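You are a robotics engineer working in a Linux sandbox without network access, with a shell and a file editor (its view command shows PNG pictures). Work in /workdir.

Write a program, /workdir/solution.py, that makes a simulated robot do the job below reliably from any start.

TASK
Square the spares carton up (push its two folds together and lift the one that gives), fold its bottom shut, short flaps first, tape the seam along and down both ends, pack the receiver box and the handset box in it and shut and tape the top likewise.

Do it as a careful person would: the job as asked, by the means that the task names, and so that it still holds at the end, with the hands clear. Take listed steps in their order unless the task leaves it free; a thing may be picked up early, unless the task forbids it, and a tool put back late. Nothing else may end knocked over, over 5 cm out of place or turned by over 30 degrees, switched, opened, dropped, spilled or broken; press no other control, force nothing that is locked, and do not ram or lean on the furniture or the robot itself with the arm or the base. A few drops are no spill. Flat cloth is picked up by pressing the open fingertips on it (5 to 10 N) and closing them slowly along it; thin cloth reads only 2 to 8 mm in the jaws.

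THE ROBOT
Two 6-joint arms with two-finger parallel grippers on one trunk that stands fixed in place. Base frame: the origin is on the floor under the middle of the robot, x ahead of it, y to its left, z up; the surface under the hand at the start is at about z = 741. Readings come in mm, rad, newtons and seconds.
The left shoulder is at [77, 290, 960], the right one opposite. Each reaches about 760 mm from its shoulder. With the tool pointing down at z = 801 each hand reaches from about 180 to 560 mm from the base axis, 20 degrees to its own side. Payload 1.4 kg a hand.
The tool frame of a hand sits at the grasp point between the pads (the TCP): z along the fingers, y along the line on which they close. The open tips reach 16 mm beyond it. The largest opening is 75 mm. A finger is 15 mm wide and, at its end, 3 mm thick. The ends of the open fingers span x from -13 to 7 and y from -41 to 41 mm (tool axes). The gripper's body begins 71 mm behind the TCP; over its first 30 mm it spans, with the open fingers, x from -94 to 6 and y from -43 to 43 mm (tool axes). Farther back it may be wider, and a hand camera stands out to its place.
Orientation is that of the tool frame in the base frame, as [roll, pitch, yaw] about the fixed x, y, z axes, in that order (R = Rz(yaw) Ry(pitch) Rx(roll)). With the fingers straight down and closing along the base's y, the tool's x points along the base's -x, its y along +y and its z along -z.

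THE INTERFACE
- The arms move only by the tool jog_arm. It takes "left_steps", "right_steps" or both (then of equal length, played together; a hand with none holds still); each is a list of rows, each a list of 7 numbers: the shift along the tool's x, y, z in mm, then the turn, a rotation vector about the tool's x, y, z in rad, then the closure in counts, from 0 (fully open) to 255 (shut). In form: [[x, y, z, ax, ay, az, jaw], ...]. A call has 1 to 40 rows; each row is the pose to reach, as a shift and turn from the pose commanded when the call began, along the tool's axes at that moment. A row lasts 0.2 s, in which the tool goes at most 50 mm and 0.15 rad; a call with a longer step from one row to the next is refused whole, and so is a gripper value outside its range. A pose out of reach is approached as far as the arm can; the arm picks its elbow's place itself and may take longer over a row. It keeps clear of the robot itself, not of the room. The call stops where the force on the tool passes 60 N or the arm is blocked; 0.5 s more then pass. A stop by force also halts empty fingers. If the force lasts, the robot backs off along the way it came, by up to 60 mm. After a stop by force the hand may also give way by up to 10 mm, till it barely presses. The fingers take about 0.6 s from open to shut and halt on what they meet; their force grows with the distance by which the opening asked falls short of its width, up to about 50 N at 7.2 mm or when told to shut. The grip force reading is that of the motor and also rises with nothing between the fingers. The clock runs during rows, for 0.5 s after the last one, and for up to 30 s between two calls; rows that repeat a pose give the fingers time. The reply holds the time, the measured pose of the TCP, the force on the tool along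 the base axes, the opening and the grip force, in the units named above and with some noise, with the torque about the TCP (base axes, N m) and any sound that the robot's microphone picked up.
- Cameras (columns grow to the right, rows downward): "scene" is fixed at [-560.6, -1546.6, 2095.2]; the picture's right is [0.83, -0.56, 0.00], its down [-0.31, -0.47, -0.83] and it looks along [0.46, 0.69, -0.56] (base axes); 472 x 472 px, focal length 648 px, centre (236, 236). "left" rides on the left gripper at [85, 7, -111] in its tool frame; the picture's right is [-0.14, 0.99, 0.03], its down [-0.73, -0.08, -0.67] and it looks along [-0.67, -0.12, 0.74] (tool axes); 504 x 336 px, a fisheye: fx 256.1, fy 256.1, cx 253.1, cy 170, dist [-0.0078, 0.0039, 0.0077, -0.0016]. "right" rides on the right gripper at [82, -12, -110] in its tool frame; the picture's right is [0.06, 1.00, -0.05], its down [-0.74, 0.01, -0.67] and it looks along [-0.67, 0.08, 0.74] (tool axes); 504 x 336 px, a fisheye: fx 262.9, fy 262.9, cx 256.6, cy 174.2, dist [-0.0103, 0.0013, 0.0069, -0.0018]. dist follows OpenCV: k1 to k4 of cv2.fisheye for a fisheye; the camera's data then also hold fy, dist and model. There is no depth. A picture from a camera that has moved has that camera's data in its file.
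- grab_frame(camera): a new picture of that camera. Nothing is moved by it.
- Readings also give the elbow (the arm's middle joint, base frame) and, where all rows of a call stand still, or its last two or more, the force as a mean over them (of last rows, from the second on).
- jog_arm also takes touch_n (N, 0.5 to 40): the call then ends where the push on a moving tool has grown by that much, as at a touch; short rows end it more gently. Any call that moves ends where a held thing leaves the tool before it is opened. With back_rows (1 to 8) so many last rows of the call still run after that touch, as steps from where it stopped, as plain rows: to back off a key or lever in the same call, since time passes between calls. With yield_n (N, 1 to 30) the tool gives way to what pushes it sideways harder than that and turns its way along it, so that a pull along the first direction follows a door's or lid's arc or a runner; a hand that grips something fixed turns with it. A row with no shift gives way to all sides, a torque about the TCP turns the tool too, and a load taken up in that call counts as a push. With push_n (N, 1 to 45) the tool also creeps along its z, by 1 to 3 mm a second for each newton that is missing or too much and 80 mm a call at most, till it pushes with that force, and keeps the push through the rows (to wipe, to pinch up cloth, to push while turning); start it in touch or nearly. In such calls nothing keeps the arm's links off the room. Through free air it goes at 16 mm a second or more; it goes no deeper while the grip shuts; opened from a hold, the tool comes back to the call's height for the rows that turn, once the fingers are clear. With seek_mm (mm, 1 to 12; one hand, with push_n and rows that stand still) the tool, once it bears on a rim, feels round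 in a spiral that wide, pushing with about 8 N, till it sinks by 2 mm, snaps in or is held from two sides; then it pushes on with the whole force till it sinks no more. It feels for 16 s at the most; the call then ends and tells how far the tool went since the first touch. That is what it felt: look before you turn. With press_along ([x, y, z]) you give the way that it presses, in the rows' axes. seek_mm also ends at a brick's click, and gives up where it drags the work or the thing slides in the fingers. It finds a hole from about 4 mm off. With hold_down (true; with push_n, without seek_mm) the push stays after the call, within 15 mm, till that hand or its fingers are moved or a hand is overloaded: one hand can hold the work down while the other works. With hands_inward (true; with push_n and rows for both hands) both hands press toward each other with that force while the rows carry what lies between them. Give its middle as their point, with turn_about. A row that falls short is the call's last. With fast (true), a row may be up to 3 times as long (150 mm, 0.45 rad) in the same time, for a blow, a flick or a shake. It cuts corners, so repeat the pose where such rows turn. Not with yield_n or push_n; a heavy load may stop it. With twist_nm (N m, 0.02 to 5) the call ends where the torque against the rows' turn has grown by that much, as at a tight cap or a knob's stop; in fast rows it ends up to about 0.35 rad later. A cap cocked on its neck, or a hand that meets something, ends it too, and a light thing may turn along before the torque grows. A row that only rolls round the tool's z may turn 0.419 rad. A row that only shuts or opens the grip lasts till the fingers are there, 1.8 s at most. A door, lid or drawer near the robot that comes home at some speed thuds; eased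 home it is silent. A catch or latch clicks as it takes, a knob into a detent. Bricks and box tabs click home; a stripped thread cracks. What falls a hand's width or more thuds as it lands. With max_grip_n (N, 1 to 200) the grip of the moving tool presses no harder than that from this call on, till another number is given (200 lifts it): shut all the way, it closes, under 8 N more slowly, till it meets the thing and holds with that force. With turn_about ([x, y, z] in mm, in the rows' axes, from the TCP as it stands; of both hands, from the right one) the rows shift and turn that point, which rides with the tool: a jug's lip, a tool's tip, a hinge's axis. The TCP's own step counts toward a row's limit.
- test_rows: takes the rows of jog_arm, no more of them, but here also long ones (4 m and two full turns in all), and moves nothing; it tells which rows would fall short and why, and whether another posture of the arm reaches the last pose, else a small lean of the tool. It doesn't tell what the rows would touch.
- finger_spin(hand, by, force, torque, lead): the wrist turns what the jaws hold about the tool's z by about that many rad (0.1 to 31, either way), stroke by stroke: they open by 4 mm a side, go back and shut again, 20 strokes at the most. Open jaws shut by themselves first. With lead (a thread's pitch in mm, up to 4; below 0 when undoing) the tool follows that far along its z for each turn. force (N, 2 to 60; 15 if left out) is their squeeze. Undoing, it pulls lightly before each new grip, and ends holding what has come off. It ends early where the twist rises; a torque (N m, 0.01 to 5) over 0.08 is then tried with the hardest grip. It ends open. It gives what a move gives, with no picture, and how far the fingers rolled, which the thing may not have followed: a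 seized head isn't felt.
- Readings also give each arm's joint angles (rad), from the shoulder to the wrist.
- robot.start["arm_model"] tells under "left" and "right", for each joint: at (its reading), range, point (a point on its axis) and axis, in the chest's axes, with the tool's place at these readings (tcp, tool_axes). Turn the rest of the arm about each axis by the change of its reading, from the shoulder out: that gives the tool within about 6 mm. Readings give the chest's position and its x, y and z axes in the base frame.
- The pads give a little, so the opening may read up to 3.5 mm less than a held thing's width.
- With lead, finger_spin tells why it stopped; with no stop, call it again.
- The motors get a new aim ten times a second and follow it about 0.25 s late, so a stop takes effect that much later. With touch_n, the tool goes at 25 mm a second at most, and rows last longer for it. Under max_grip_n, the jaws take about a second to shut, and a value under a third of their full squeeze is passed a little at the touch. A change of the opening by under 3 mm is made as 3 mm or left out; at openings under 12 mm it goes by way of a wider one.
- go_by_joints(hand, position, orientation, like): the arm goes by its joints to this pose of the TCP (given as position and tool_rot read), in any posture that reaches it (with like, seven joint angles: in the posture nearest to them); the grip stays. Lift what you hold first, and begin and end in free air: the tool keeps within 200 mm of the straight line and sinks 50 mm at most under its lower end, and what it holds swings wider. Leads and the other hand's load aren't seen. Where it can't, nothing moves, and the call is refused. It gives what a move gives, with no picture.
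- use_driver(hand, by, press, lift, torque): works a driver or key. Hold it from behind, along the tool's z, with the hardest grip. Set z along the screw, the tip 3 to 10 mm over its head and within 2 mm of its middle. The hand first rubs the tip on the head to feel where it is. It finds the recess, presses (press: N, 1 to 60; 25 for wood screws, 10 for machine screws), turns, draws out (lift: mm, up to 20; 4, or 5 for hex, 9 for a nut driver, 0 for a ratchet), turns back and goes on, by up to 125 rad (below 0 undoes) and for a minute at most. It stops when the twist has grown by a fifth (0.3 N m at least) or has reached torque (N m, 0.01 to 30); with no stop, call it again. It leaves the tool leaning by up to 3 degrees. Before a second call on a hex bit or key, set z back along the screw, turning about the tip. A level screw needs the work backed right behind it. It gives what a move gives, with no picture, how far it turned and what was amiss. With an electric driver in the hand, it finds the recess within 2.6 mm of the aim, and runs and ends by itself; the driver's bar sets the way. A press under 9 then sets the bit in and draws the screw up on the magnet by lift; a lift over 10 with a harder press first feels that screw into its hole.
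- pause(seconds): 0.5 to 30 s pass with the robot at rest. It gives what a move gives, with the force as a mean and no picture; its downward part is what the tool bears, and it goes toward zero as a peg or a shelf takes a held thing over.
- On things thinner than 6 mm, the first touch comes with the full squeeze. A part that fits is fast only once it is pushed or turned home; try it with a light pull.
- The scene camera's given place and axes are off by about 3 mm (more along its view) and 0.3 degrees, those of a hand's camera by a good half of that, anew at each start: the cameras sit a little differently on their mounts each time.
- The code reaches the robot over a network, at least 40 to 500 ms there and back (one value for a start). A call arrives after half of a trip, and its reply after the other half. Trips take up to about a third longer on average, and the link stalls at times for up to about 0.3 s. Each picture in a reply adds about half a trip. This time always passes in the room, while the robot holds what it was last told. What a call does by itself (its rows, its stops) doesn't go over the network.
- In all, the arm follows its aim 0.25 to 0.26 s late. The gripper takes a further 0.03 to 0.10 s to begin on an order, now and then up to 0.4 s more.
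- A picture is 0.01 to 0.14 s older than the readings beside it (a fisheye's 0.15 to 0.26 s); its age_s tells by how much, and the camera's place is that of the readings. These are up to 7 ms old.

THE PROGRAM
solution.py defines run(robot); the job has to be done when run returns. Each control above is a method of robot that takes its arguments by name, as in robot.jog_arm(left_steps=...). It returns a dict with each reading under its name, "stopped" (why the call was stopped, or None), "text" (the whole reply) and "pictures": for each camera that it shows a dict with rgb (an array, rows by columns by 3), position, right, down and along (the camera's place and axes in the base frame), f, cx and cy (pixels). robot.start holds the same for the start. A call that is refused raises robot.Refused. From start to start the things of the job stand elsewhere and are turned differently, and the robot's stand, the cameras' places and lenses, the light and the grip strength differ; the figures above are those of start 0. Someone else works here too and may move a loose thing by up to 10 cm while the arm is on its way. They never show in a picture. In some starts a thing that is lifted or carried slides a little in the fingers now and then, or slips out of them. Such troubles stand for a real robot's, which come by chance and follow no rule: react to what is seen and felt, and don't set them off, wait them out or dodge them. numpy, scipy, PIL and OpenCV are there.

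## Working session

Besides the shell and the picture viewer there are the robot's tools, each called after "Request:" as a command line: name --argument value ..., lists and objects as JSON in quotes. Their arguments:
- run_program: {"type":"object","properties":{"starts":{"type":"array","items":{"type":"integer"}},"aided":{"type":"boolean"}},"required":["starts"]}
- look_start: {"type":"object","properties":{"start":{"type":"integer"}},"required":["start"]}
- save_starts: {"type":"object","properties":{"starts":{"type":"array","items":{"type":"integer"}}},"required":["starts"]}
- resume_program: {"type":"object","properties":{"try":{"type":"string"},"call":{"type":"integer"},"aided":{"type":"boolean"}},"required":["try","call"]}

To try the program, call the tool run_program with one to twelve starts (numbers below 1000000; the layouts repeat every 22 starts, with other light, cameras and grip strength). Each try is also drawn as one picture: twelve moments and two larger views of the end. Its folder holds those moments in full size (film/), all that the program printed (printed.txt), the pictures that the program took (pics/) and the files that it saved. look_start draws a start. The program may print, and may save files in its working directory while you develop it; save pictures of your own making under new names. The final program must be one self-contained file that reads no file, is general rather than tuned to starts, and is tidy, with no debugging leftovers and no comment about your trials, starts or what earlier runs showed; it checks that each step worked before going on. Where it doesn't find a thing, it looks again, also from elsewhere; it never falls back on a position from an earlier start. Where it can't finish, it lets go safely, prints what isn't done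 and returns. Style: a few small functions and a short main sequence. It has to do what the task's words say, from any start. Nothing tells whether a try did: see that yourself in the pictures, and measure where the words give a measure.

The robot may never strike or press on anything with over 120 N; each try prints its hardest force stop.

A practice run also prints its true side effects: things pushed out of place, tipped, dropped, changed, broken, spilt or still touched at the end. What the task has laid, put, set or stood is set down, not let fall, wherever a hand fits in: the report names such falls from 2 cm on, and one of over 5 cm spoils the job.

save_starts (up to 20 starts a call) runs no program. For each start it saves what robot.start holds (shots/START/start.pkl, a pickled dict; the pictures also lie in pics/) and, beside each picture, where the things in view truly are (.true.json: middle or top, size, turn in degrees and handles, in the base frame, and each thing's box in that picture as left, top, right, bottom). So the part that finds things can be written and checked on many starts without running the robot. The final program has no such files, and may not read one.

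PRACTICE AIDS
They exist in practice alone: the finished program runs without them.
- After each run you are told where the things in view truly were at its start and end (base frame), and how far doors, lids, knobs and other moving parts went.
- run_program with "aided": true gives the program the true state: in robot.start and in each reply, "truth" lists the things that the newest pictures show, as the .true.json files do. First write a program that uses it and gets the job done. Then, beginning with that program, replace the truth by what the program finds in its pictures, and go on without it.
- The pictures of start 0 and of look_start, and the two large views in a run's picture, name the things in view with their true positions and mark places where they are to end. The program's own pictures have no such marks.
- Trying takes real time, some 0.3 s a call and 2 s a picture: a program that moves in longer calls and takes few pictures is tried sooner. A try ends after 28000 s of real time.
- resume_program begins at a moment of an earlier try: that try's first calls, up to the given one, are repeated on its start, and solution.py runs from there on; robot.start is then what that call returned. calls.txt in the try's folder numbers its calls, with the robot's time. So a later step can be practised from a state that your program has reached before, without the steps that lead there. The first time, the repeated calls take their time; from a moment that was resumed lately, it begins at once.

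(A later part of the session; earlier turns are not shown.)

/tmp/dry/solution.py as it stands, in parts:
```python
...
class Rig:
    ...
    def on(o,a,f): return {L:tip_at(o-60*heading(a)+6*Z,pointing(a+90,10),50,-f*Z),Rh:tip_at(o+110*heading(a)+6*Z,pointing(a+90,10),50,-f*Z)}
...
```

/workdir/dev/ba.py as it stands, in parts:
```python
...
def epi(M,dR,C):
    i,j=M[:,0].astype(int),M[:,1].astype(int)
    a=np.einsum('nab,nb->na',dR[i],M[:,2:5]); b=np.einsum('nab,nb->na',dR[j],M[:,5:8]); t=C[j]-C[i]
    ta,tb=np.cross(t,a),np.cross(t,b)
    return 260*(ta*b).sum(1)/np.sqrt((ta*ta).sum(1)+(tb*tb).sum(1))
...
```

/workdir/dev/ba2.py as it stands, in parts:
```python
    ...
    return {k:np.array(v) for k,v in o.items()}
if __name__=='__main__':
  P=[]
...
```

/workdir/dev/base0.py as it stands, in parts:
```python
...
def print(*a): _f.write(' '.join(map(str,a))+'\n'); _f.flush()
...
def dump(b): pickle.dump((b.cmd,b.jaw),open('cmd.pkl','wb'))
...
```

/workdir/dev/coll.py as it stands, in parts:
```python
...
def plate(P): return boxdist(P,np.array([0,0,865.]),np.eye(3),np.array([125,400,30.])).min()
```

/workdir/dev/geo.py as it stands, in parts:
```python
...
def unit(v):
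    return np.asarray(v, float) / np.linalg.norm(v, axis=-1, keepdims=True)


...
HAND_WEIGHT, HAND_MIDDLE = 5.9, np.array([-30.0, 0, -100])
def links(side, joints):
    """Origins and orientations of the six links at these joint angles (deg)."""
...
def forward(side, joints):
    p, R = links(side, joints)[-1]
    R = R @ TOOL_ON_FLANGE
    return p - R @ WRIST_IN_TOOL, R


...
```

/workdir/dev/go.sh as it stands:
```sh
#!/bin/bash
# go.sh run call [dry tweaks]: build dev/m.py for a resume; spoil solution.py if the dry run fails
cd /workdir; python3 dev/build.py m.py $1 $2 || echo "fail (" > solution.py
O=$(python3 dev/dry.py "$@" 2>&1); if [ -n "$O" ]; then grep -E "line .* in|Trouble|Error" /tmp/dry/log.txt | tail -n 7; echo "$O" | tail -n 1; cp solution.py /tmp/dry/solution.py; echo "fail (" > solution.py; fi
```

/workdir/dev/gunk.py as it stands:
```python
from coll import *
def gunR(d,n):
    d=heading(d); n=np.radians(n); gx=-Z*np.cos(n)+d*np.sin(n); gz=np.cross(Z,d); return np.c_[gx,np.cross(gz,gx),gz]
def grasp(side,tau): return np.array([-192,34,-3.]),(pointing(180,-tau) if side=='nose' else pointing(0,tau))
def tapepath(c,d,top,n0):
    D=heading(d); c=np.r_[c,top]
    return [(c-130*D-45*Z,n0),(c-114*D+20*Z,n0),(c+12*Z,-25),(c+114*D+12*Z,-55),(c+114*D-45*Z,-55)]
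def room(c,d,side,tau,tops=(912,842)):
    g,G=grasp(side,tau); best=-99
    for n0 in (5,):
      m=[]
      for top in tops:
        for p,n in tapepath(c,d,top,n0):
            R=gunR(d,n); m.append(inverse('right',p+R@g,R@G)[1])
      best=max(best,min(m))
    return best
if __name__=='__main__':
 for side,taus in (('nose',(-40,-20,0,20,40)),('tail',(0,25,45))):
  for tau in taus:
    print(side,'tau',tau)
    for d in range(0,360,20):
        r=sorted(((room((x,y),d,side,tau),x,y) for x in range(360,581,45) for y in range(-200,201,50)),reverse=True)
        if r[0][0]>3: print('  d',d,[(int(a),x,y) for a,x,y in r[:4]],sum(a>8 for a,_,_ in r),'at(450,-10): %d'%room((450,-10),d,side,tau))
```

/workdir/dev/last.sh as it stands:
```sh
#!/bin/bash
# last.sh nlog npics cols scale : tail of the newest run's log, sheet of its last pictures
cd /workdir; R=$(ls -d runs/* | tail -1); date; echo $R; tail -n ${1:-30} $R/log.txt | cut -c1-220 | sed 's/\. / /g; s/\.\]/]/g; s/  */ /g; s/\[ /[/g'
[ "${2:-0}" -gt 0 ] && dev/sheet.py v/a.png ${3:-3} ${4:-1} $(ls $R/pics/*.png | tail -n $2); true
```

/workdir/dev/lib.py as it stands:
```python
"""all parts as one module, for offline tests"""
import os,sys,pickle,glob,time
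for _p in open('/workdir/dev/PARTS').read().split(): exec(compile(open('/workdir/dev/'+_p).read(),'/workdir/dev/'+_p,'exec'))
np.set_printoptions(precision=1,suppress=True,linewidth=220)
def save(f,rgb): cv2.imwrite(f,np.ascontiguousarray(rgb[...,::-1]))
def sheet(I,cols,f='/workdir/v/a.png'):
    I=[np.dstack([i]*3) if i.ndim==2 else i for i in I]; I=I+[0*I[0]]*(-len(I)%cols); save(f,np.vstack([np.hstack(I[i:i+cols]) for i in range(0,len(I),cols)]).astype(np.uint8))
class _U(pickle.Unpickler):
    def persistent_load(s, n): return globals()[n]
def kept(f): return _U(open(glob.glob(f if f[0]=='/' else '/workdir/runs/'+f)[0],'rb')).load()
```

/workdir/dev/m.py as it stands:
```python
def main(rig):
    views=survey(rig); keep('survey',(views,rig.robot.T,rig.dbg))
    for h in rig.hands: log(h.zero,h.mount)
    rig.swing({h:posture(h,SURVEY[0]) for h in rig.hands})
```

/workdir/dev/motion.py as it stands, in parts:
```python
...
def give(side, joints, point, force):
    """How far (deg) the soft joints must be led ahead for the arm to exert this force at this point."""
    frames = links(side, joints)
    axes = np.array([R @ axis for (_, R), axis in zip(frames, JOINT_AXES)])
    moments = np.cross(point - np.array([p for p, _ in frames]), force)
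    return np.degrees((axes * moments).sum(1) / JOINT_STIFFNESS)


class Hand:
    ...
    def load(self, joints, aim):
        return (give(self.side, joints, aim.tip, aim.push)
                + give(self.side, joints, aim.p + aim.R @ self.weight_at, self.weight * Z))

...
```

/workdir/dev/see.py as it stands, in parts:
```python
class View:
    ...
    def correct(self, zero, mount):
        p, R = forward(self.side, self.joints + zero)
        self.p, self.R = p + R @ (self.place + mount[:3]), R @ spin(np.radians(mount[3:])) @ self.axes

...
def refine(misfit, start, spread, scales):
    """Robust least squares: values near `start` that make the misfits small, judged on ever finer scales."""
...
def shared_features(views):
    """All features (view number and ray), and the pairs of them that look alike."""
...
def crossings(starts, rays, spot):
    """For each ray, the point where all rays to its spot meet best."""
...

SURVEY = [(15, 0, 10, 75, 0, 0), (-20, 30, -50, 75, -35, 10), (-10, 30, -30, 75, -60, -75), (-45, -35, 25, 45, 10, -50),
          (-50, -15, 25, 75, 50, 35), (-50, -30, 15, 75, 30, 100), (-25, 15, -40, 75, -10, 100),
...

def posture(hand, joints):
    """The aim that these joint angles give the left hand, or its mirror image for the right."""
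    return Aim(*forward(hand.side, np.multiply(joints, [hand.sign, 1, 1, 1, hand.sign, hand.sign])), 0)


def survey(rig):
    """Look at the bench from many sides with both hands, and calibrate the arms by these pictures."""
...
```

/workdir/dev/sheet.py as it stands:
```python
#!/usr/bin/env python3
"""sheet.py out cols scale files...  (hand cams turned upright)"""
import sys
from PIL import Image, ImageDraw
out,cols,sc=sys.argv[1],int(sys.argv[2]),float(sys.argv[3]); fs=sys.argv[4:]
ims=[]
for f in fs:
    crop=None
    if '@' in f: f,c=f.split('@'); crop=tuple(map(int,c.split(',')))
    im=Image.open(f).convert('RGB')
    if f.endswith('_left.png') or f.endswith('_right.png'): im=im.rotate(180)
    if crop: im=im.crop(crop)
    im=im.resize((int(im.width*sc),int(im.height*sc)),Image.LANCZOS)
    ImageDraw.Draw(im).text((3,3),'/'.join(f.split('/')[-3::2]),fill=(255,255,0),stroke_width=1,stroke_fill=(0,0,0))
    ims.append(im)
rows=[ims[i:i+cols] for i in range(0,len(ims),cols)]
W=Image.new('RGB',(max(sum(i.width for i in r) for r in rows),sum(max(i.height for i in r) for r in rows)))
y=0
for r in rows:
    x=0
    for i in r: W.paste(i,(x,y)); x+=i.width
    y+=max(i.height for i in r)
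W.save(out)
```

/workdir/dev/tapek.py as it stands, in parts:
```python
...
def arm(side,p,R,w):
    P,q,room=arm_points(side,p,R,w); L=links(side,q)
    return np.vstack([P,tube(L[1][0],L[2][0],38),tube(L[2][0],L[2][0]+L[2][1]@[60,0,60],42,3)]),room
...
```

```bash
cd /workdir && python3 - <<'EOF'
s=open('dev/see.py').read()
i=s.index('SURVEY = ');j=s.index('def posture')
s=s[:i]+'''SURVEY = [(15, 0, 10, 75, 0, 0), (-15, 30, -50, 75, -35, 10), (-5, 30, -30, 75, -60, -75), (-40, -35, 25, 45, 10, -50),
          (-50, -15, 25, 75, 50, 35), (-50, -30, 15, 75, 30, 100), (-25, 15, -40, 75, -10, 100),
          (-20, 40, -50, 75, 15, 60), (40, -35, 15, 45, -40, 100), (35, -30, 60, 0, -70, 75), (35, 15, 55, -60, -45, 80),
          (-5, 22, 45, -57, -70, -90), (40, -15, 55, 70, -70, 5), (50, 0, 10, 75, 0, 0), (20, 15, -10, 75, 0, 0),
          (-25, 15, -10, 75, 0, 0)]


'''+s[j:]
open('dev/see.py','w').write(s)
EOF
cd dev && python3 - <<'EOF'
from tapek import *
import lib
Q=np.array(lib.SURVEY)
for a,b in zip(Q,Q[1:]):
    o=[]
    for t in np.linspace(0,1,9):
        A,room=arm('left',*forward('left',a+t*(b-a)),0); o.append([room,A[:,1].min(),A[:,2].min(),plate(A),-(A[:,0]-.4*(A[:,2]-740)).max()])
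    print(np.min(o,0),end='')
EOF
cd ..; dev/go.sh
```

```text
[  13.    82.5  942.1   47.1 -354.7][  13.    74.2  942.    47.  -399.3][  13.    50.9  939.8   44.8 -399.3][  13.    48.5  939.8   44.8 -174.1][  13.    48.5  942.    47.  -174.1][  13.    58.1  942.    47.  -310.7][  13.    60.1  937.    42.  -445.4][  13.    86.9  937.    42.  -445.4][  18.   176.8  938.4   43.4 -269.9][  18.   199.5  917.9   46.2 -406.4][  18.    80.8  837.6   51.  -437. ][  18.    80.8  920.6   51.  -388.3][  13.   222.4  950.3   55.3 -191.6][  13.   269.4  950.4   55.4 -323.7][  13.    84.6  950.2   55.2 -337.9]
```

Request:
run_program --starts '[0,13]' --aided true

```text
start 0: the program ran to its end; ended at 59 s after 41 calls; force stops 0; side effects: none; picture: runs/055_start0/film.png
truly, at the start (base frame, mm): spares carton middle [463.0, -87.0, 743.0], turned -50.0 degrees; receiver box middle [378.0, 126.0, 759.0], turned 130.0 degrees; spares carton inside top [429.0, -115.0, 814.0], turned -50.0 degrees; handset box middle [335.0, 259.0, 756.0], turned -109.0 degrees; spares carton left wall middle [444.0, -64.0, 749.0], turned to 2.0 degrees (shut 90.0, open 0.0); blue tape gun middle [470.0, -513.0, 770.0], turned 56.0 degrees; spares carton left top flap middle [507.0, -11.0, 749.0], turned to 0.0 degrees (shut 90.0, open 0.0); spares carton left bottom flap middle [381.0, -117.0, 749.0], turned to 0.0 degrees (shut 90.0, open 0.0); spares carton front top flap middle [530.0, -32.0, 743.0], turned to 0.0 degrees (shut 90.0, open 0.0); spares carton front bottom flap middle [397.0, -142.0, 743.0], turned to 0.0 degrees (shut 90.0, open 0.0); spares carton back bottom flap middle [487.0, -250.0, 751.0], turned to 0.0 degrees (shut 90.0, open 0.0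)
truly, at the end (base frame, mm): spares carton middle [463.0, -87.0, 743.0], turned -50.0 degrees; receiver box middle [378.0, 126.0, 759.0], turned 130.0 degrees; spares carton inside top [429.0, -115.0, 814.0], turned -50.0 degrees; handset box middle [335.0, 259.0, 756.0], turned -109.0 degrees; spares carton left bottom flap middle [381.0, -117.0, 749.0], turned to 0.0 degrees (shut 90.0, open 0.0); spares carton front bottom flap middle [397.0, -142.0, 743.0], turned to 0.0 degrees (shut 90.0, open 0.0); spares carton back bottom flap middle [487.0, -250.0, 751.0], turned to 0.0 degrees (shut 90.0, open 0.0); spares carton left wall middle [444.0, -64.0, 749.0], turned to 2.0 degrees (shut 90.0, open 0.0); spares carton right bottom flap middle [509.0, -270.0, 745.0], turned to -0.0 degrees (shut 90.0, open 0.0); spares carton back wall middle [553.0, -194.0, 751.0], turned to 178.0 degrees (shut 90.0, open 0.0); blue tape gun middle [470.0, -513.0, 770.0], turned 56.0 degrees; spares carton left top flap middle [507.0, -11.0, 749.0], turned to 0.0 degrees (shut 90.0, open 0.0); spares carton front top flap middle [530.0, -32.0, 743.0], turned to 0.0 degrees (shut 90.0, open 0.0)
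truly, parts that move: spares carton left wall turns from 90 (shut) to 0 (open) degrees: 2 at the start, 2 to 2 on the way, 2 at the end; spares carton left top flap turns from 90 (shut) to 0 (open) degrees: 0 at the start, 0 to 0 on the way, 0 at the end; spares carton left bottom flap turns from 90 (shut) to 0 (open) degrees: 0 at the start, 0 to 0 on the way, 0 at the end; spares carton front top flap turns from 90 (shut) to 0 (open) degrees: 0 at the start, 0 to 0 on the way, 0 at the end; spares carton front bottom flap turns from 90 (shut) to 0 (open) degrees: 0 at the start, 0 to 0 on the way, 0 at the end; spares carton back bottom flap turns from 90 (shut) to 0 (open) degrees: 0 at the start, 0 to 0 on the way, 0 at the end; spares carton back wall turns from 90 (shut) to 0 (open) degrees: 178 at the start, 178 to 178 on the way, 178 at the end; spares carton back top flap turns from 90 (shut) to 0 (open) degrees: 0 at the start, 0 to 0 on the way, 0 at the end
 400, in survey
    rig.swing({hand: posture(hand, joints) for hand in rig.hands}, rest=2)
    ~~~~~~~~~^^^^^^^^^^^^^^^^^^^^^^^^^^^^^^^^^^^^^^^^^^^^^^^^^^^^^^^^^^^^^
  File "solution.py", line 266, in swing
    self.move(paths, speed, rest)
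    ~~~~~~~~~^^^^^^^^^^^^^^^^^^^^
  File "solution.py", line 255, in move
    self.play({hand: track + track[-1:] * rest for hand, track in tracks.items()})
    ~~~~~~~~~^^^^^^^^^^^^^^^^^^^^^^^^^^^^^^^^^^^^^^^^^^^^^^^^^^^^^^^^^^^^^^^^^^^^^
  File "solution.py", line 241, in play
    raise Trouble("a move was stopped")
<run_path>.Trouble: a move was stopped

start 13: the program ran to its end; ended at 67 s after 41 calls; force stops 0; side effects: none; picture: runs/055_start13/film.png
truly, at the start (base frame, mm): spares carton middle [424.0, -281.0, 746.0], turned 25.0 degrees; receiver box middle [518.0, -39.0, 761.0], turned 68.0 degrees; spares carton inside top [442.0, -321.0, 817.0], turned 25.0 degrees; handset box middle [356.0, -39.0, 758.0], turned -100.0 degrees; spares carton left wall middle [396.0, -293.0, 752.0], turned to 2.0 degrees (shut 90.0, open 0.0); spares carton left top flap middle [362.0, -218.0, 752.0], turned to 0.0 degrees (shut 90.0, open 0.0); spares carton left bottom flap middle [431.0, -368.0, 752.0], turned to 0.0 degrees (shut 90.0, open 0.0); spares carton front top flap middle [388.0, -202.0, 746.0], turned to 0.0 degrees (shut 90.0, open 0.0); spares carton front bottom flap middle [460.0, -359.0, 746.0], turned to 0.0 degrees (shut 90.0, open 0.0); spares carton back wall middle [551.0, -222.0, 754.0], turned to 178.0 degrees (shut 90.0, open 0.0); spares carton back top flap middle [515.0, -144.0, 754.0], turned to 0.0 degrees (shut 90.0, open 0.0); spares carton back bottom flap middle [587.0, -301.0, 754.0], turned to 0.0 degrees (shut 90.0, open 0.0); spares carton right top flap middle [544.0, -135.0, 748.0], turned to -0.0 degrees (shut 90.0, open 0.0); blue tape gun middle [443.0, -619.0, 773.0], turned 30.0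 degrees
truly, at the end (base frame, mm): spares carton middle [424.0, -281.0, 746.0], turned 25.0 degrees; receiver box middle [518.0, -39.0, 761.0], turned 68.0 degrees; spares carton inside top [442.0, -321.0, 817.0], turned 25.0 degrees; handset box middle [356.0, -39.0, 758.0], turned -100.0 degrees; spares carton left top flap middle [362.0, -218.0, 752.0], turned to 0.0 degrees (shut 90.0, open 0.0); spares carton left wall middle [396.0, -293.0, 752.0], turned to 2.0 degrees (shut 90.0, open 0.0); spares carton front top flap middle [388.0, -202.0, 746.0], turned to 0.0 degrees (shut 90.0, open 0.0); spares carton left bottom flap middle [431.0, -368.0, 752.0], turned to 0.0 degrees (shut 90.0, open 0.0); spares carton front bottom flap middle [460.0, -359.0, 746.0], turned to 0.0 degrees (shut 90.0, open 0.0); spares carton back top flap middle [515.0, -144.0, 754.0], turned to 0.0 degrees (shut 90.0, open 0.0); spares carton back wall middle [551.0, -222.0, 754.0], turned to 178.0 degrees (shut 90.0, open 0.0); spares carton right top flap middle [544.0, -135.0, 748.0], turned to -0.0 degrees (shut 90.0, open 0.0); spares carton back bottom flap middle [587.0, -301.0, 754.0], turned to 0.0 degrees (shut 90.0, open 0.0)
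truly, parts that move: spares carton left wall turns from 90 (shut) to 0 (open) degrees: 2 at the start, 2 to 2 on the way, 2 at the end; spares carton left top flap turns from 90 (shut) to 0 (open) degrees: 0 at the start, 0 to 0 on the way, 0 at the end; spares carton left bottom flap turns from 90 (shut) to 0 (open) degrees: 0 at the start, 0 to 0 on the way, 0 at the end; spares carton front top flap turns from 90 (shut) to 0 (open) degrees: 0 at the start, 0 to 0 on the way, 0 at the end; spares carton front bottom flap turns from 90 (shut) to 0 (open) degrees: 0 at the start, 0 to 0 on the way, 0 at the end; spares carton back wall turns from 90 (shut) to 0 (open) degrees: 178 at the start, 178 to 178 on the way, 178 at the end; spares carton back top flap turns from 90 (shut) to 0 (open) degrees: 0 at the start, 0 to 0 on the way, 0 at the end; spares carton back bottom flap turns from 90 (shut) to 0 (open) degrees: 0 at the start, 0 to 0 on the way, 0 at the end
 400, in survey
    rig.swing({hand: posture(hand, joints) for hand in rig.hands}, rest=2)
    ~~~~~~~~~^^^^^^^^^^^^^^^^^^^^^^^^^^^^^^^^^^^^^^^^^^^^^^^^^^^^^^^^^^^^^
  File "solution.py", line 266, in swing
    self.move(paths, speed, rest)
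    ~~~~~~~~~^^^^^^^^^^^^^^^^^^^^
  File "solution.py", line 255, in move
    self.play({hand: track + track[-1:] * rest for hand, track in tracks.items()})
    ~~~~~~~~~^^^^^^^^^^^^^^^^^^^^^^^^^^^^^^^^^^^^^^^^^^^^^^^^^^^^^^^^^^^^^^^^^^^^^
  File "solution.py", line 241, in play
    raise Trouble("a move was stopped")
<run_path>.Trouble: a move was stopped
```

```bash
cd /workdir && dev/last.sh 100 32 6 0.55 | grep -v grab | grep -v '^ '
```

```text
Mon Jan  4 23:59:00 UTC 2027
runs/055_start13
#1 go_b 0.9
#2 go_b 2.0
#3 jog_ 4.1 L [302 365 981] e [1 -0.9 -1.3] [-0 -0 -0] w0 f [-0.3 0.1 1 ] R [302 -365 981] e [0 -0.5 0.6] [0 -0 0] w0 f [-0 -0.1 -0.5]
#6 jog_ 9.0 L [476 87 1117] e [0.1 -0.2 1.8] [-0 0 -0] w0 f [0.9 -0.6 -0.2] R [476 -87 1117] e [-0.1 0.6 1.9] [0 -0 0] w0 f [0.5 0.4 -0.2]
#9 jog_ 14.6 L [462 85 1122] e [0.5 0.9 -2.2] [0 -0 -0] w0 f [0.7 -0.6 0.3] R [462 -85 1122] e [1 0.1 -6.4] [-0 1 0] w0 f [-0.3 -0.9 0.5]
#12 jog_ 19.9 L [286 109 1106] e [-0.5 1.1 0.8] [-0 -0 0] w0 f [0.6 -0.2 -0.5] R [286 -109 1106] e [-0.3 -0.2 -0.7] [0 -0 -0] w0 f [-0.3 -0.3 0 ]
#15 jog_ 26.4 L [297 260 1057] e [-0.4 -0 -2 ] [1 1 0] w0 f [-0.4 -0.7 0.7] R [297 -260 1057] e [-0.3 0.3 -2.4] [-0 1 -0] w0 f [-0.5 0.8 1 ]
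#18 jog_ 30.6 L [301 214 1132] e [-1.2 0.7 1.2] [-0 -0 -0] w0 f [1.3 0.1 -0.9] R [301 -214 1132] e [-1.8 -1.3 1.3] [0 -0 0] w0 f [1.8 -0.2 -1.2]
#21 jog_ 34.6 L [480 116 1178] e [-1.5 1.9 -0.6] [-0 0 0] w0 f [0.4 -0.3 -0.1] R [480 -116 1178] e [-1.2 0.8 -1.8] [-0 0 -0] w0 f [-0.2 0.2 0.2]
#24 jog_ 38.7 L [561 207 1037] e [-1.6 1.9 -0.1] [0 0 0] w0 f [-0 -0.1 -0 ] R [561 -207 1037] e [-0.8 -0.4 -0.5] [-0 0 0] w0 f [-0.2 0.1 0 ]
#27 jog_ 44.0 L [344 429 1221] e [-2.1 0.1 0 ] [0 -0 0] w0 f [1.2 0.4 -0.3] R [344 -429 1221] e [-1.3 1 1.8] [-0 -0 0] w0 f [1.1 -0.4 -0.3]
#30 jog_ 48.0 L [377 331 1020] e [-1 0.4 -2.3] [-0 0 0] w0 f [1.4 -0.4 0.1] R [377 -331 1020] e [0.2 -1.1 -2.7] [0 1 -0] w0 f [-1 -0.2 0.4]
#33 jog_ 52.1 L [491 482 957] e [0.1 1.6 -1.2] [-0 -0 0] w0 f [-0.4 0.1 -0.1] R [491 -482 957] e [-1.1 1.1 -1.1] [0 -0 0] w0 f [1.7 -0.2 -0.5]
#36 jog_ 60.1 L [406 83 986] e [0.3 -0.1 1.3] [-0 -0 -0] w0 f [-0.1 0.1 -0.9] R [406 -83 986] e [0.1 -0.1 0.8] [-0 -1 0] w0 f [0.1 0.2 0.7]
#39 jog_ 64.5 L [237 227 987] e [9.7 -1.7 -3.6] [0 -0 -0] w0 f [-23 25.6 11.9] R [237 -227 987] e [10.7 0.2 -3.8] [0 -0 1] w0 f [-20.9 -22.7 10.7] TEXT left hand out of reach, approached as far as
#40 go_b 65.8
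#41 go_b 66.8
Traceback (most recent call last):
<run_path>.Trouble: a move was stopped
```

View /workdir/v/a.png

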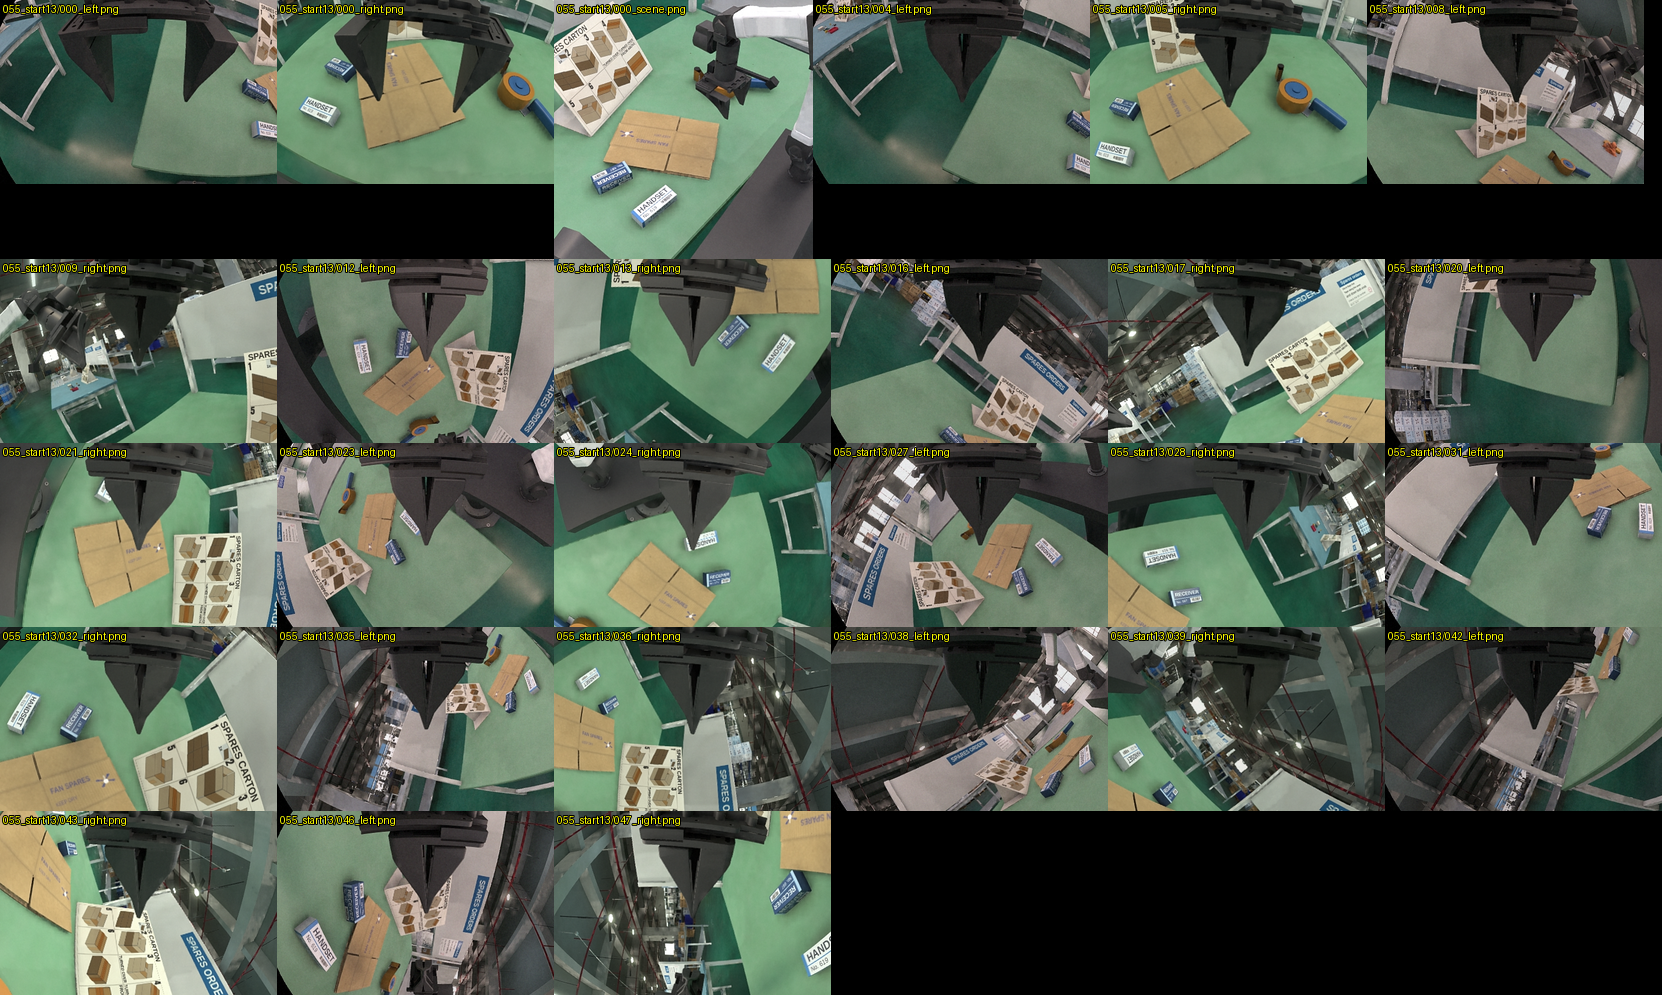

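```bash
cd /workdir && grep TEXT runs/055_start13/log.txt | sed 's/.*TEXT//' | cut -c1-700
```

```text
 left hand out of reach, approached as far as the arm can: row 12 (row 12: the arm would meet the robot's body; short by 12.0 mm and 0.017 rad) | right hand out of reach, approached as far as the arm can: row 12 (row 12: the arm would meet the robot's body; short by 13.0 mm and 0.017 rad)
```

```bash
cd /workdir && sed -i 's/(40, -15, 55, 70, -70, 5)/(35, -15, 40, 65, -65, 5)/' dev/see.py && dev/go.sh
```

```text
(no output)
```

Request:
run_program --starts '[2,5,13,19]' --aided true

```text
start 2: the program ran to its end; ended at 76 s after 51 calls; force stops 0; side effects: none; picture: runs/056_start2/film.png
truly, at the start (base frame, mm): receiver box middle [329.0, 79.0, 753.0], turned 125.0 degrees; spares carton inside top [493.0, -65.0, 808.0], turned 179.0 degrees; handset box middle [567.0, 162.0, 750.0], turned -49.0 degrees; blue tape gun middle [491.0, -517.0, 764.0], turned 31.0 degrees; spares carton back top flap middle [352.0, -194.0, 745.0], turned to 0.0 degrees (shut 90.0, open 0.0); spares carton right top flap middle [322.0, -190.0, 739.0], turned to -0.0 degrees (shut 90.0, open 0.0); spares carton front top flap middle [492.0, -196.0, 737.0], turned to 0.0 degrees (shut 90.0, open 0.0)
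truly, at the end (base frame, mm): receiver box middle [329.0, 79.0, 753.0], turned 125.0 degrees; spares carton inside top [493.0, -65.0, 808.0], turned 179.0 degrees; handset box middle [567.0, 162.0, 750.0], turned -49.0 degrees; spares carton back top flap middle [352.0, -194.0, 745.0], turned to 0.0 degrees (shut 90.0, open 0.0); spares carton right top flap middle [322.0, -190.0, 739.0], turned to -0.0 degrees (shut 90.0, open 0.0); blue tape gun middle [491.0, -517.0, 764.0], turned 31.0 degrees; spares carton back wall middle [353.0, -108.0, 745.0], turned to 178.0 degrees (shut 90.0, open 0.0); spares carton right wall middle [323.0, -108.0, 739.0], turned to 2.0 degrees (shut 90.0, open 0.0); spares carton front top flap middle [492.0, -196.0, 737.0], turned to 0.0 degrees (shut 90.0, open 0.0); spares carton left top flap middle [522.0, -192.0, 743.0], turned to 0.0 degrees (shut 90.0, open 0.0); spares carton right bottom flap middle [324.0, -25.0, 739.0], turned to -0.0 degrees (shut 90.0, open 0.0); spares carton left wall middle [523.0, -110.0, 743.0], turned to 2.0 degrees (shut 90.0, open 0.0); spares carton back bottom flap middle [354.0, -22.0, 745.0], turned to 0.0 degrees (shut 90.0, open 0.0)
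truly, parts that move: spares carton back top flap turns from 90 (shut) to 0 (open) degrees: 0 at the start, 0 to 0 on the way, 0 at the end; spares carton right top flap turns from 90 (shut) to 0 (open) degrees: -0 at the start, -0 to -0 on the way, -0 at the end; spares carton front top flap turns from 90 (shut) to 0 (open) degrees: 0 at the start, 0 to 0 on the way, 0 at the end; spares carton back wall turns from 90 (shut) to 0 (open) degrees: 178 at the start, 178 to 178 on the way, 178 at the end; spares carton left top flap turns from 90 (shut) to 0 (open) degrees: 0 at the start, 0 to 0 on the way, 0 at the end; spares carton left wall turns from 90 (shut) to 0 (open) degrees: 2 at the start, 2 to 2 on the way, 2 at the end; spares carton right bottom flap turns from 90 (shut) to 0 (open) degrees: -0 at the start, -0 to -0 on the way, -0 at the end; spares carton back bottom flap turns from 90 (shut) to 0 (open) degrees: 0 at the start, 0 to 0 on the way, 0 at the end

start 5: the program ran to its end; ended at 72 s after 51 calls; force stops 0; side effects: none; picture: runs/056_start5/film.png
truly, at the start (base frame, mm): spares carton middle [544.0, -252.0, 740.0], turned -98.0 degrees; receiver box middle [484.0, -12.0, 757.0], turned 19.0 degrees; spares carton inside top [500.0, -245.0, 811.0], turned -98.0 degrees; handset box middle [663.0, 89.0, 754.0], turned -134.0 degrees; spares carton front bottom flap middle [459.0, -240.0, 740.0], turned to 0.0 degrees (shut 90.0, open 0.0); spares carton left bottom flap middle [467.0, -210.0, 746.0], turned to 0.0 degrees (shut 90.0, open 0.0); spares carton back bottom flap middle [439.0, -378.0, 749.0], turned to 0.0 degrees (shut 90.0, open 0.0); spares carton left wall middle [548.0, -222.0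, 746.0], turned to 2.0 degrees (shut 90.0, open 0.0); spares carton back wall middle [524.0, -390.0, 749.0], turned to 178.0 degrees (shut 90.0, open 0.0); spares carton left top flap middle [630.0, -234.0, 746.0], turned to 0.0 degrees (shut 90.0, open 0.0); spares carton front top flap middle [630.0, -264.0, 740.0], turned to 0.0 degrees (shut 90.0, open 0.0); spares carton back top flap middle [610.0, -402.0, 749.0], turned to 0.0 degrees (shut 90.0, open 0.0)
truly, at the end (base frame, mm): spares carton middle [544.0, -252.0, 740.0], turned -98.0 degrees; receiver box middle [484.0, -12.0, 757.0], turned 19.0 degrees; spares carton inside top [500.0, -245.0, 811.0], turned -98.0 degrees; handset box middle [663.0, 89.0, 754.0], turned -134.0 degrees; spares carton back bottom flap middle [439.0, -378.0, 749.0], turned to 0.0 degrees (shut 90.0, open 0.0); spares carton front bottom flap middle [459.0, -240.0, 740.0], turned to 0.0 degrees (shut 90.0, open 0.0); spares carton back wall middle [524.0, -390.0, 749.0], turned to 178.0 degrees (shut 90.0, open 0.0); spares carton left bottom flap middle [467.0, -210.0, 746.0], turned to 0.0 degrees (shut 90.0, open 0.0); spares carton left wall middle [548.0, -222.0, 746.0], turned to 2.0 degrees (shut 90.0, open 0.0); spares carton back top flap middle [610.0, -402.0, 749.0], turned to 0.0 degrees (shut 90.0, open 0.0); spares carton front top flap middle [630.0, -264.0, 740.0], turned to 0.0 degrees (shut 90.0, open 0.0); spares carton left top flap middle [630.0, -234.0, 746.0], turned to 0.0 degrees (shut 90.0, open 0.0)
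truly, parts that move: spares carton front bottom flap turns from 90 (shut) to 0 (open) degrees: 0 at the start, 0 to 0 on the way, 0 at the end; spares carton left bottom flap turns from 90 (shut) to 0 (open) degrees: 0 at the start, 0 to 0 on the way, 0 at the end; spares carton back bottom flap turns from 90 (shut) to 0 (open) degrees: 0 at the start, 0 to 0 on the way, 0 at the end; spares carton left wall turns from 90 (shut) to 0 (open) degrees: 2 at the start, 2 to 2 on the way, 2 at the end; spares carton back wall turns from 90 (shut) to 0 (open) degrees: 178 at the start, 178 to 178 on the way, 178 at the end; spares carton left top flap turns from 90 (shut) to 0 (open) degrees: 0 at the start, 0 to 0 on the way, 0 at the end; spares carton front top flap turns from 90 (shut) to 0 (open) degrees: 0 at the start, 0 to 0 on the way, 0 at the end; spares carton back top flap turns from 90 (shut) to 0 (open) degrees: 0 at the start, 0 to 0 on the way, 0 at the end

start 13: the program ran to its end; ended at 90 s after 51 calls; force stops 0; side effects: none; picture: runs/056_start13/film.png
truly, at the start (base frame, mm): spares carton middle [424.0, -281.0, 746.0], turned 25.0 degrees; receiver box middle [518.0, -39.0, 761.0], turned 68.0 degrees; spares carton inside top [442.0, -321.0, 817.0], turned 25.0 degrees; handset box middle [356.0, -39.0, 758.0], turned -100.0 degrees; spares carton left wall middle [396.0, -293.0, 752.0], turned to 2.0 degrees (shut 90.0, open 0.0); spares carton left top flap middle [362.0, -218.0, 752.0], turned to 0.0 degrees (shut 90.0, open 0.0); spares carton left bottom flap middle [431.0, -368.0, 752.0], turned to 0.0 degrees (shut 90.0, open 0.0); spares carton front top flap middle [388.0, -202.0, 746.0], turned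 to 0.0 degrees (shut 90.0, open 0.0); spares carton front bottom flap middle [460.0, -359.0, 746.0], turned to 0.0 degrees (shut 90.0, open 0.0); spares carton back wall middle [551.0, -222.0, 754.0], turned to 178.0 degrees (shut 90.0, open 0.0); spares carton back top flap middle [515.0, -144.0, 754.0], turned to 0.0 degrees (shut 90.0, open 0.0); spares carton back bottom flap middle [587.0, -301.0, 754.0], turned to 0.0 degrees (shut 90.0, open 0.0); spares carton right top flap middle [544.0, -135.0, 748.0], turned to -0.0 degrees (shut 90.0, open 0.0); blue tape gun middle [443.0, -619.0, 773.0], turned 30.0 degrees
truly, at the end (base frame, mm): spares carton middle [424.0, -281.0, 746.0], turned 25.0 degrees; receiver box middle [518.0, -39.0, 761.0], turned 68.0 degrees; spares carton inside top [442.0, -321.0, 817.0], turned 25.0 degrees; handset box middle [356.0, -39.0, 758.0], turned -100.0 degrees; spares carton left wall middle [396.0, -293.0, 752.0], turned to 2.0 degrees (shut 90.0, open 0.0); spares carton left bottom flap middle [431.0, -368.0, 752.0], turned to 0.0 degrees (shut 90.0, open 0.0); spares carton left top flap middle [362.0, -218.0, 752.0], turned to 0.0 degrees (shut 90.0, open 0.0); spares carton front bottom flap middle [460.0, -359.0, 746.0], turned to 0.0 degrees (shut 90.0, open 0.0); spares carton front top flap middle [388.0, -202.0, 746.0], turned to 0.0 degrees (shut 90.0, open 0.0); blue tape gun middle [443.0, -619.0, 773.0], turned 30.0 degrees; spares carton back wall middle [551.0, -222.0, 754.0], turned to 178.0 degrees (shut 90.0, open 0.0); spares carton back bottom flap middle [587.0, -301.0, 754.0], turned to 0.0 degrees (shut 90.0, open 0.0); spares carton back top flap middle [515.0, -144.0, 754.0], turned to 0.0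 degrees (shut 90.0, open 0.0); spares carton right top flap middle [544.0, -135.0, 748.0], turned to -0.0 degrees (shut 90.0, open 0.0)
truly, parts that move: spares carton left wall turns from 90 (shut) to 0 (open) degrees: 2 at the start, 2 to 2 on the way, 2 at the end; spares carton left top flap turns from 90 (shut) to 0 (open) degrees: 0 at the start, 0 to 0 on the way, 0 at the end; spares carton left bottom flap turns from 90 (shut) to 0 (open) degrees: 0 at the start, 0 to 0 on the way, 0 at the end; spares carton front top flap turns from 90 (shut) to 0 (open) degrees: 0 at the start, 0 to 0 on the way, 0 at the end; spares carton front bottom flap turns from 90 (shut) to 0 (open) degrees: 0 at the start, 0 to 0 on the way, 0 at the end; spares carton back wall turns from 90 (shut) to 0 (open) degrees: 178 at the start, 178 to 178 on the way, 178 at the end; spares carton back top flap turns from 90 (shut) to 0 (open) degrees: 0 at the start, 0 to 0 on the way, 0 at the end; spares carton back bottom flap turns from 90 (shut) to 0 (open) degrees: 0 at the start, 0 to 0 on the way, 0 at the end

start 19: the program ran to its end; ended at 77 s after 51 calls; force stops 0; side effects: none; picture: runs/056_start19/film.png
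truly, at the start (base frame, mm): spares carton middle [430.0, 17.0, 743.0], turned -74.0 degrees; receiver box middle [424.0, 266.0, 758.0], turned -47.0 degrees; spares carton inside top [387.0, 5.0, 814.0], turned -74.0 degrees; handset box middle [661.0, 218.0, 755.0], turned 143.0 degrees; blue tape gun middle [503.0, -358.0, 770.0], turned 2.0 degrees; spares carton left bottom flap middle [343.0, 24.0, 749.0], turned to 0.0 degrees (shut 90.0, open 0.0); spares carton left wall middle [422.0, 46.0, 749.0], turned to 2.0 degrees (shut 90.0, open 0.0); spares carton front bottom flap middle [347.0, -6.0, 743.0], turned to 0.0 degrees (shut 90.0, open 0.0); spares carton left top flap middle [501.0, 68.0, 749.0], turned to 0.0 degrees (shut 90.0, open 0.0); spares carton right bottom flap middle [397.0, -169.0, 745.0], turned to -0.0 degrees (shut 90.0, open 0.0); spares carton back bottom flap middle [385.0, -141.0, 751.0], turned to 0.0 degrees (shut 90.0, open 0.0); spares carton front top flap middle [513.0, 41.0, 743.0], turned to 0.0 degrees (shut 90.0, open 0.0); spares carton back wall middle [468.0, -118.0, 751.0], turned to 178.0 degrees (shut 90.0, open 0.0)
truly, at the end (base frame, mm): spares carton middle [430.0, 17.0, 743.0], turned -74.0 degrees; receiver box middle [424.0, 266.0, 758.0], turned -47.0 degrees; spares carton inside top [387.0, 5.0, 814.0], turned -74.0 degrees; handset box middle [661.0, 218.0, 755.0], turned 143.0 degrees; blue tape gun middle [503.0, -358.0, 770.0], turned 2.0 degrees; spares carton back bottom flap middle [385.0, -141.0, 751.0], turned to 0.0 degrees (shut 90.0, open 0.0); spares carton back wall middle [468.0, -118.0, 751.0], turned to 178.0 degrees (shut 90.0, open 0.0); spares carton left wall middle [422.0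, 46.0, 749.0], turned to 2.0 degrees (shut 90.0, open 0.0); spares carton left bottom flap middle [343.0, 24.0, 749.0], turned to 0.0 degrees (shut 90.0, open 0.0); spares carton left top flap middle [501.0, 68.0, 749.0], turned to 0.0 degrees (shut 90.0, open 0.0); spares carton front bottom flap middle [347.0, -6.0, 743.0], turned to 0.0 degrees (shut 90.0, open 0.0)
truly, parts that move: spares carton left bottom flap turns from 90 (shut) to 0 (open) degrees: 0 at the start, 0 to 0 on the way, 0 at the end; spares carton left wall turns from 90 (shut) to 0 (open) degrees: 2 at the start, 2 to 2 on the way, 2 at the end; spares carton front bottom flap turns from 90 (shut) to 0 (open) degrees: 0 at the start, 0 to 0 on the way, 0 at the end; spares carton left top flap turns from 90 (shut) to 0 (open) degrees: 0 at the start, 0 to 0 on the way, 0 at the end; spares carton right bottom flap turns from 90 (shut) to 0 (open) degrees: -0 at the start, -0 to -0 on the way, -0 at the end; spares carton back bottom flap turns from 90 (shut) to 0 (open) degrees: 0 at the start, 0 to 0 on the way, 0 at the end; spares carton front top flap turns from 90 (shut) to 0 (open) degrees: 0 at the start, 0 to 0 on the way, 0 at the end; spares carton back wall turns from 90 (shut) to 0 (open) degrees: 178 at the start, 178 to 178 on the way, 178 at the end
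```

```bash
cd /workdir; tail -qn 3 runs/056*/log.txt | cut -c1-150; grep -c TEXT runs/056*/log.txt
```

```text
[ 0.9  2.  -1.9  0.8 -2.2 -4.9] [-1.3  1.8  2.  -0.2  0.1 -0.1]
[-1.3  1.1 -0.4  0.   2.3  3.8] [ 0.5 -1.1 -1.5 -0.2  0.3  0. ]
#51 jog_ 89.9 L [302. 365. 981.] e [-0.2  2.   0.9] [ 0. -0.  0.] w0 f [ 0.  -0.2 -0.6] R [ 302. -365.  981.] e [-0.3 -0.1  1. ] [-0. -0. -0.] w0 f [-
[ 1.4  1.2 -0.   0.9 -1.3 -2.3] [-0.7 -0.6 -1.9  0.1 -0.2  0. ]
[ 0.6  1.2 -0.3 -0.6 -0.4  1. ] [-0.3 -2.5 -2.3 -0.   0.1  0.1]
#51 jog_ 77.4 L [302. 365. 981.] e [-1.3  0.9  0.6] [ 0. -0. -0.] w0 f [ 0.  -0.3 -0.3] R [ 302. -365.  981.] e [-5.5 -1.  -1.2] [ 0.  0. -0.] w0 f [ 
[ 0.9  1.2 -0.5  1.3  1.1  1.2] [ 0.   0.1  0.5  0.1  0.1 -0. ]
[ 1.4  0.8 -0.1 -2.2 -0.9 -0.8] [ 3.9 -0.7 -4.4  0.1  0.   0.1]
#51 jog_ 76.2 L [302. 365. 981.] e [ 2.  -0.3 -0.9] [-0. -0. -0.] w0 f [-0.2  0.1  0.7] R [ 302. -365.  981.] e [-0.5  2.2 -1.4] [ 0.  0. -1.] w0 f [-
[-0.7  1.4 -0.8  3.   0.9  2.6] [ 0.5 -1.1  1.   0.1 -0.1  0. ]
[-0.8  1.   0.5  3.3  0.4 -1.1] [ 1.9 -0.7 -1.4  0.1 -0.2  0. ]
#51 jog_ 71.5 L [302. 365. 981.] e [ 0.5 -0.2 -0.5] [-0. -0. -0.] w0 f [-0.1  0.1  0.4] R [ 302. -365.  981.] e [-1.2 -2.1 -1.6] [-0.  0.  0.] w0 f [0
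runs/056_start13/log.txt:0
runs/056_start19/log.txt:0
runs/056_start2/log.txt:0
runs/056_start5/log.txt:0
```

```bash
cd /workdir/dev && cat > ba6.py <<'EOF'
from lib import *
np.set_printoptions(precision=2)
def prep(run):
    f=f'/tmp/tr_{run}.pkl'; V,T,_=kept(run+'/survey.pk')
    if not os.path.exists(f):
        seen,rays,pairs=shared_features(V); p=np.array([v.p for v in V])[seen]; d=np.einsum('nab,nb->na',np.array([v.R for v in V])[seen],rays)
        (p,q),(a,b)=p[pairs],d[pairs]; A,B=np.cross(q-p,a),np.cross(q-p,b); r=260*(A*b).sum(1)/np.sqrt((A*A+B*B).sum(1)); pairs=pairs[:,abs(r)<1.5]
        spot=connected_components(coo_matrix((pairs[0]>=0,tuple(pairs)),(len(rays),)*2),directed=False)[1]; u=np.bincount(spot)[spot]>2
        pickle.dump((seen[u],rays[u],np.unique(spot[u],return_inverse=True)[1]),open(f,'wb'))
    return V,T,pickle.load(open(f,'rb'))
def terms(V):
    o=[]; prev={}
    for v in V:
        q=v.joints; L=links(v.side,q); p,R=forward(v.side,q)
        hand=give(v.side,q,p+R@HAND_MIDDLE,-Z); up=give(v.side,q,L[2][0],-Z)*[0,1,0,0,0,0]; fore=give(v.side,q,L[3][0],-Z)*[0,1,1,0,0,0]
        sg=np.sign(np.round(q-prev.get(v.side,q),0)); prev[v.side]=q
        o.append(dict(h=hand[:,None],H=np.diag(hand)[:,1:],u=up[:,None],f=fore[:,None],s=np.diag(sg),g=np.diag(np.tanh(hand/.05))[:,3:],k=np.diag(q/100),g1=np.diag([0,np.tanh((5.9*hand[1]+10*fore[1]+10*up[1])/.3),0,0,0,0])[:,1:2]))
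    return o
def fit(V,D,names,per=()):
    seen,rays,spot=D; tm=terms(V)
    B=[np.hstack([np.zeros((6,0))]+[t[k] for k in names]+[t[k]*(v.side==s) for s in('left','right') for k in per]) for t,v in zip(tm,V)]
    def mis(x,pts=False):
        for v,b in zip(V,B):
            z,m=x[:24].reshape(2,2,6)[int(v.side=='right')]; v.correct(z+b@x[24:],m)
        p=np.array([v.p for v in V])[seen]; d=np.einsum('nab,nb->na',np.array([v.R for v in V])[seen],rays); P=crossings(p,d,spot)
        return P if pts else 260*np.cross(d,unit(P-p)).ravel()
    n=B[0].shape[1]; x=refine(mis,np.zeros(24+n),np.r_[np.tile(np.repeat([3,3,2,.2],3),2),np.ones(n)],[30,10,5,2,1,.5,.5,.5,.5])
    return x,mis(x),mis(x,True)
if __name__=='__main__':
  for run in sys.argv[1:]:
    V,T,D=prep(run); print(run,len(D[0]),np.bincount(D[0]))
    for names,per in(((),()),(('h','u','f'),()),(('H','u','f','s','g','g1'),()),(('h','u','f'),('k',))):
        x,r,P=fit(V,D,names,per); print(' %.4f'%np.log1p((r/.5)**2).mean(),x[:9],x[12:21],'\n        ',x[24:])
EOF
python3 ba6.py 056_start2 056_start5 056_start13 056_start19
```

```text
056_start2 7995 [233 202 342 335 407 328 367 324 170 338 300 177 339 218 361 397 199 300 265 229  92 185 206 125 322 269  13  11 224 239 240 238]
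 1.2083 [ 0.91  1.17 -0.54  1.28  1.06  1.2   0.06  0.19  0.55] [ 1.42  0.76 -0.14 -2.24 -0.87 -0.76  3.8  -0.76 -4.39] 
         []
 1.1892 [ 0.87  0.53 -0.36  1.29  0.98  1.2  -0.14  0.02  0.22] [ 1.55  0.18  0.   -2.26 -0.84 -0.76  3.59 -0.82 -4.95] 
         [0.04 0.06 1.23]
 1.1568 [ 0.91  0.69 -0.22  1.52  0.97  1.12  0.08 -0.44  1.47] [ 1.52  0.36  0.1  -2.01 -0.84 -0.68  4.01 -0.74 -3.59] 
         [ 0.02 -0.29  0.01  0.24  0.79  1.17 -0.15  0.02 -0.    0.01 -0.   -0.02  0.02 -0.02  0.09  0.    0.06]
 1.1582 [ 0.82  0.9  -0.4   1.3   0.96  1.13  0.05 -0.27  1.43] [ 1.37  0.22  0.36 -2.25 -0.83 -0.73  3.61 -0.86 -3.71] 
         [ 0.06  3.    0.08 -0.01 -0.53  0.2   0.16 -0.29  0.02  0.11 -0.41  0.09  0.01 -0.25 -0.05]
056_start5 5183 [187 105 219 139 328  55 252 229 114 331 189 132 167  63 125 198 115 269 166  58  57 217 162 106 264 134   7 175  80 202  95 243]
 0.9778 [-0.63  1.32 -0.85  2.98  0.88  2.56  0.6  -1.17  0.93] [-0.82  0.94  0.41  3.41  0.4  -1.09  1.17 -0.84 -1.69] 
         []
 0.9681 [-0.6   0.62 -0.54  2.88  0.8   2.58  0.39 -1.29  1.16] [-0.65  0.37  0.62  3.27  0.38 -1.09  0.47 -0.96 -1.94] 
         [0.17 0.2  1.04]
 0.9165 [-0.45  0.47 -1.5   3.6   0.74  2.49  0.77 -1.6   2.82] [-0.79  0.21 -0.43  4.13  0.31 -1.08 -0.82 -1.2  -1.14] 
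         [ 2.81  3.07  0.01  0.74  1.11  0.51 -1.93 -0.   -0.13 -0.03  0.13 -0.04  0.1  -0.15 -0.02 -0.04  0.33]
 0.9270 [-0.28  1.61 -0.43  2.5   0.79  2.44  0.44 -2.44  2.16] [-0.28  1.55  0.18  3.65  0.3  -0.85 -1.75 -0.31  1.9 ] 
         [ 0.25 -1.23 -1.5   0.02  1.5   0.63  0.6  -0.25  0.05 -0.73  0.68 -0.37 -0.33 -1.11  0.37]
056_start13 4766 [ 36 203 173  72 236  81 241 296  24 262 228 135 223 109  61 281  97 282  73  44  12 222 184 114 170 164   7 123  10 220 102 281]
 0.9596 [ 0.91  2.06 -1.86  0.78 -2.16 -4.91 -1.22  1.72  2.04] [-1.29  1.12 -0.37  0.03  2.33  3.78  0.48 -1.11 -1.51] 
         []
 0.9456 [ 0.89  1.48 -1.7   0.72 -2.22 -4.84 -0.89  2.42  3.18] [-1.15  0.55 -0.08 -0.21  2.31  3.77  0.2  -1.01 -1.44] 
         [0.25 0.13 1.03]
 0.9003 [ 0.97  1.03 -1.04  1.08 -2.21 -4.86 -0.96  2.47  3.14] [-0.99  0.49  0.27  0.18  2.24  3.83 -0.69 -1.05 -0.43] 
         [ 1.85  0.12 -0.33  0.88  0.91  0.54 -1.33  0.05  0.03  0.04  0.01 -0.04 -0.03  0.2  -0.02 -0.06  0.04]
 0.8964 [ 0.84  0.78  0.23  0.29 -2.13 -4.94 -1.29  1.89  0.99] [-0.69 -0.24  1.77  0.06  2.36  3.79 -1.72 -0.18 -0.82] 
         [-0.13  0.82  0.15  0.32 -0.01 -0.54 -0.04  0.05 -0.05 -0.01 -0.47 -1.44 -1.   -0.46  0.01]
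056_start19 6561 [216 165 216 283 266 242 294 260 263 194 259 178 186 169 298 285 260 248 204 208 149 160 106  98 273 209  51  34 233 235 170 149]
 1.1464 [ 1.38  1.19 -0.02  0.95 -1.32 -2.29 -0.66 -0.61 -1.86] [ 0.66  1.22 -0.28 -0.65 -0.42  1.06 -0.22 -2.35 -2.25] 
         []
 1.1158 [ 1.31  0.45  0.16  1.   -1.38 -2.24 -1.24 -0.5  -2.3 ] [ 0.77  0.41  0.03 -0.69 -0.36  1.04 -0.8  -2.39 -2.59] 
         [0.09 0.3  1.29]
 1.0925 [ 1.3   0.58  0.2   1.27 -1.37 -2.27 -1.49 -0.56 -1.06] [ 0.76  0.51  0.11 -0.44 -0.37  1.08 -0.97 -2.36 -1.22] 
         [ 0.2   0.54 -0.13  0.27  0.23  1.17 -0.27  0.03  0.04  0.01 -0.01 -0.02 -0.02  0.04  0.08  0.    0.07]
 1.1012 [ 1.32  0.25  0.81  1.02 -1.39 -2.25 -1.83 -0.74 -1.84] [ 0.82  0.25  0.58 -0.63 -0.33  1.07 -1.06 -2.19 -1.72] 
         [-0.06  1.12  0.84  0.07 -0.29 -0.35 -0.26 -0.2  -0.02  0.03 -0.25 -0.29 -0.26 -0.27 -0.04]
```

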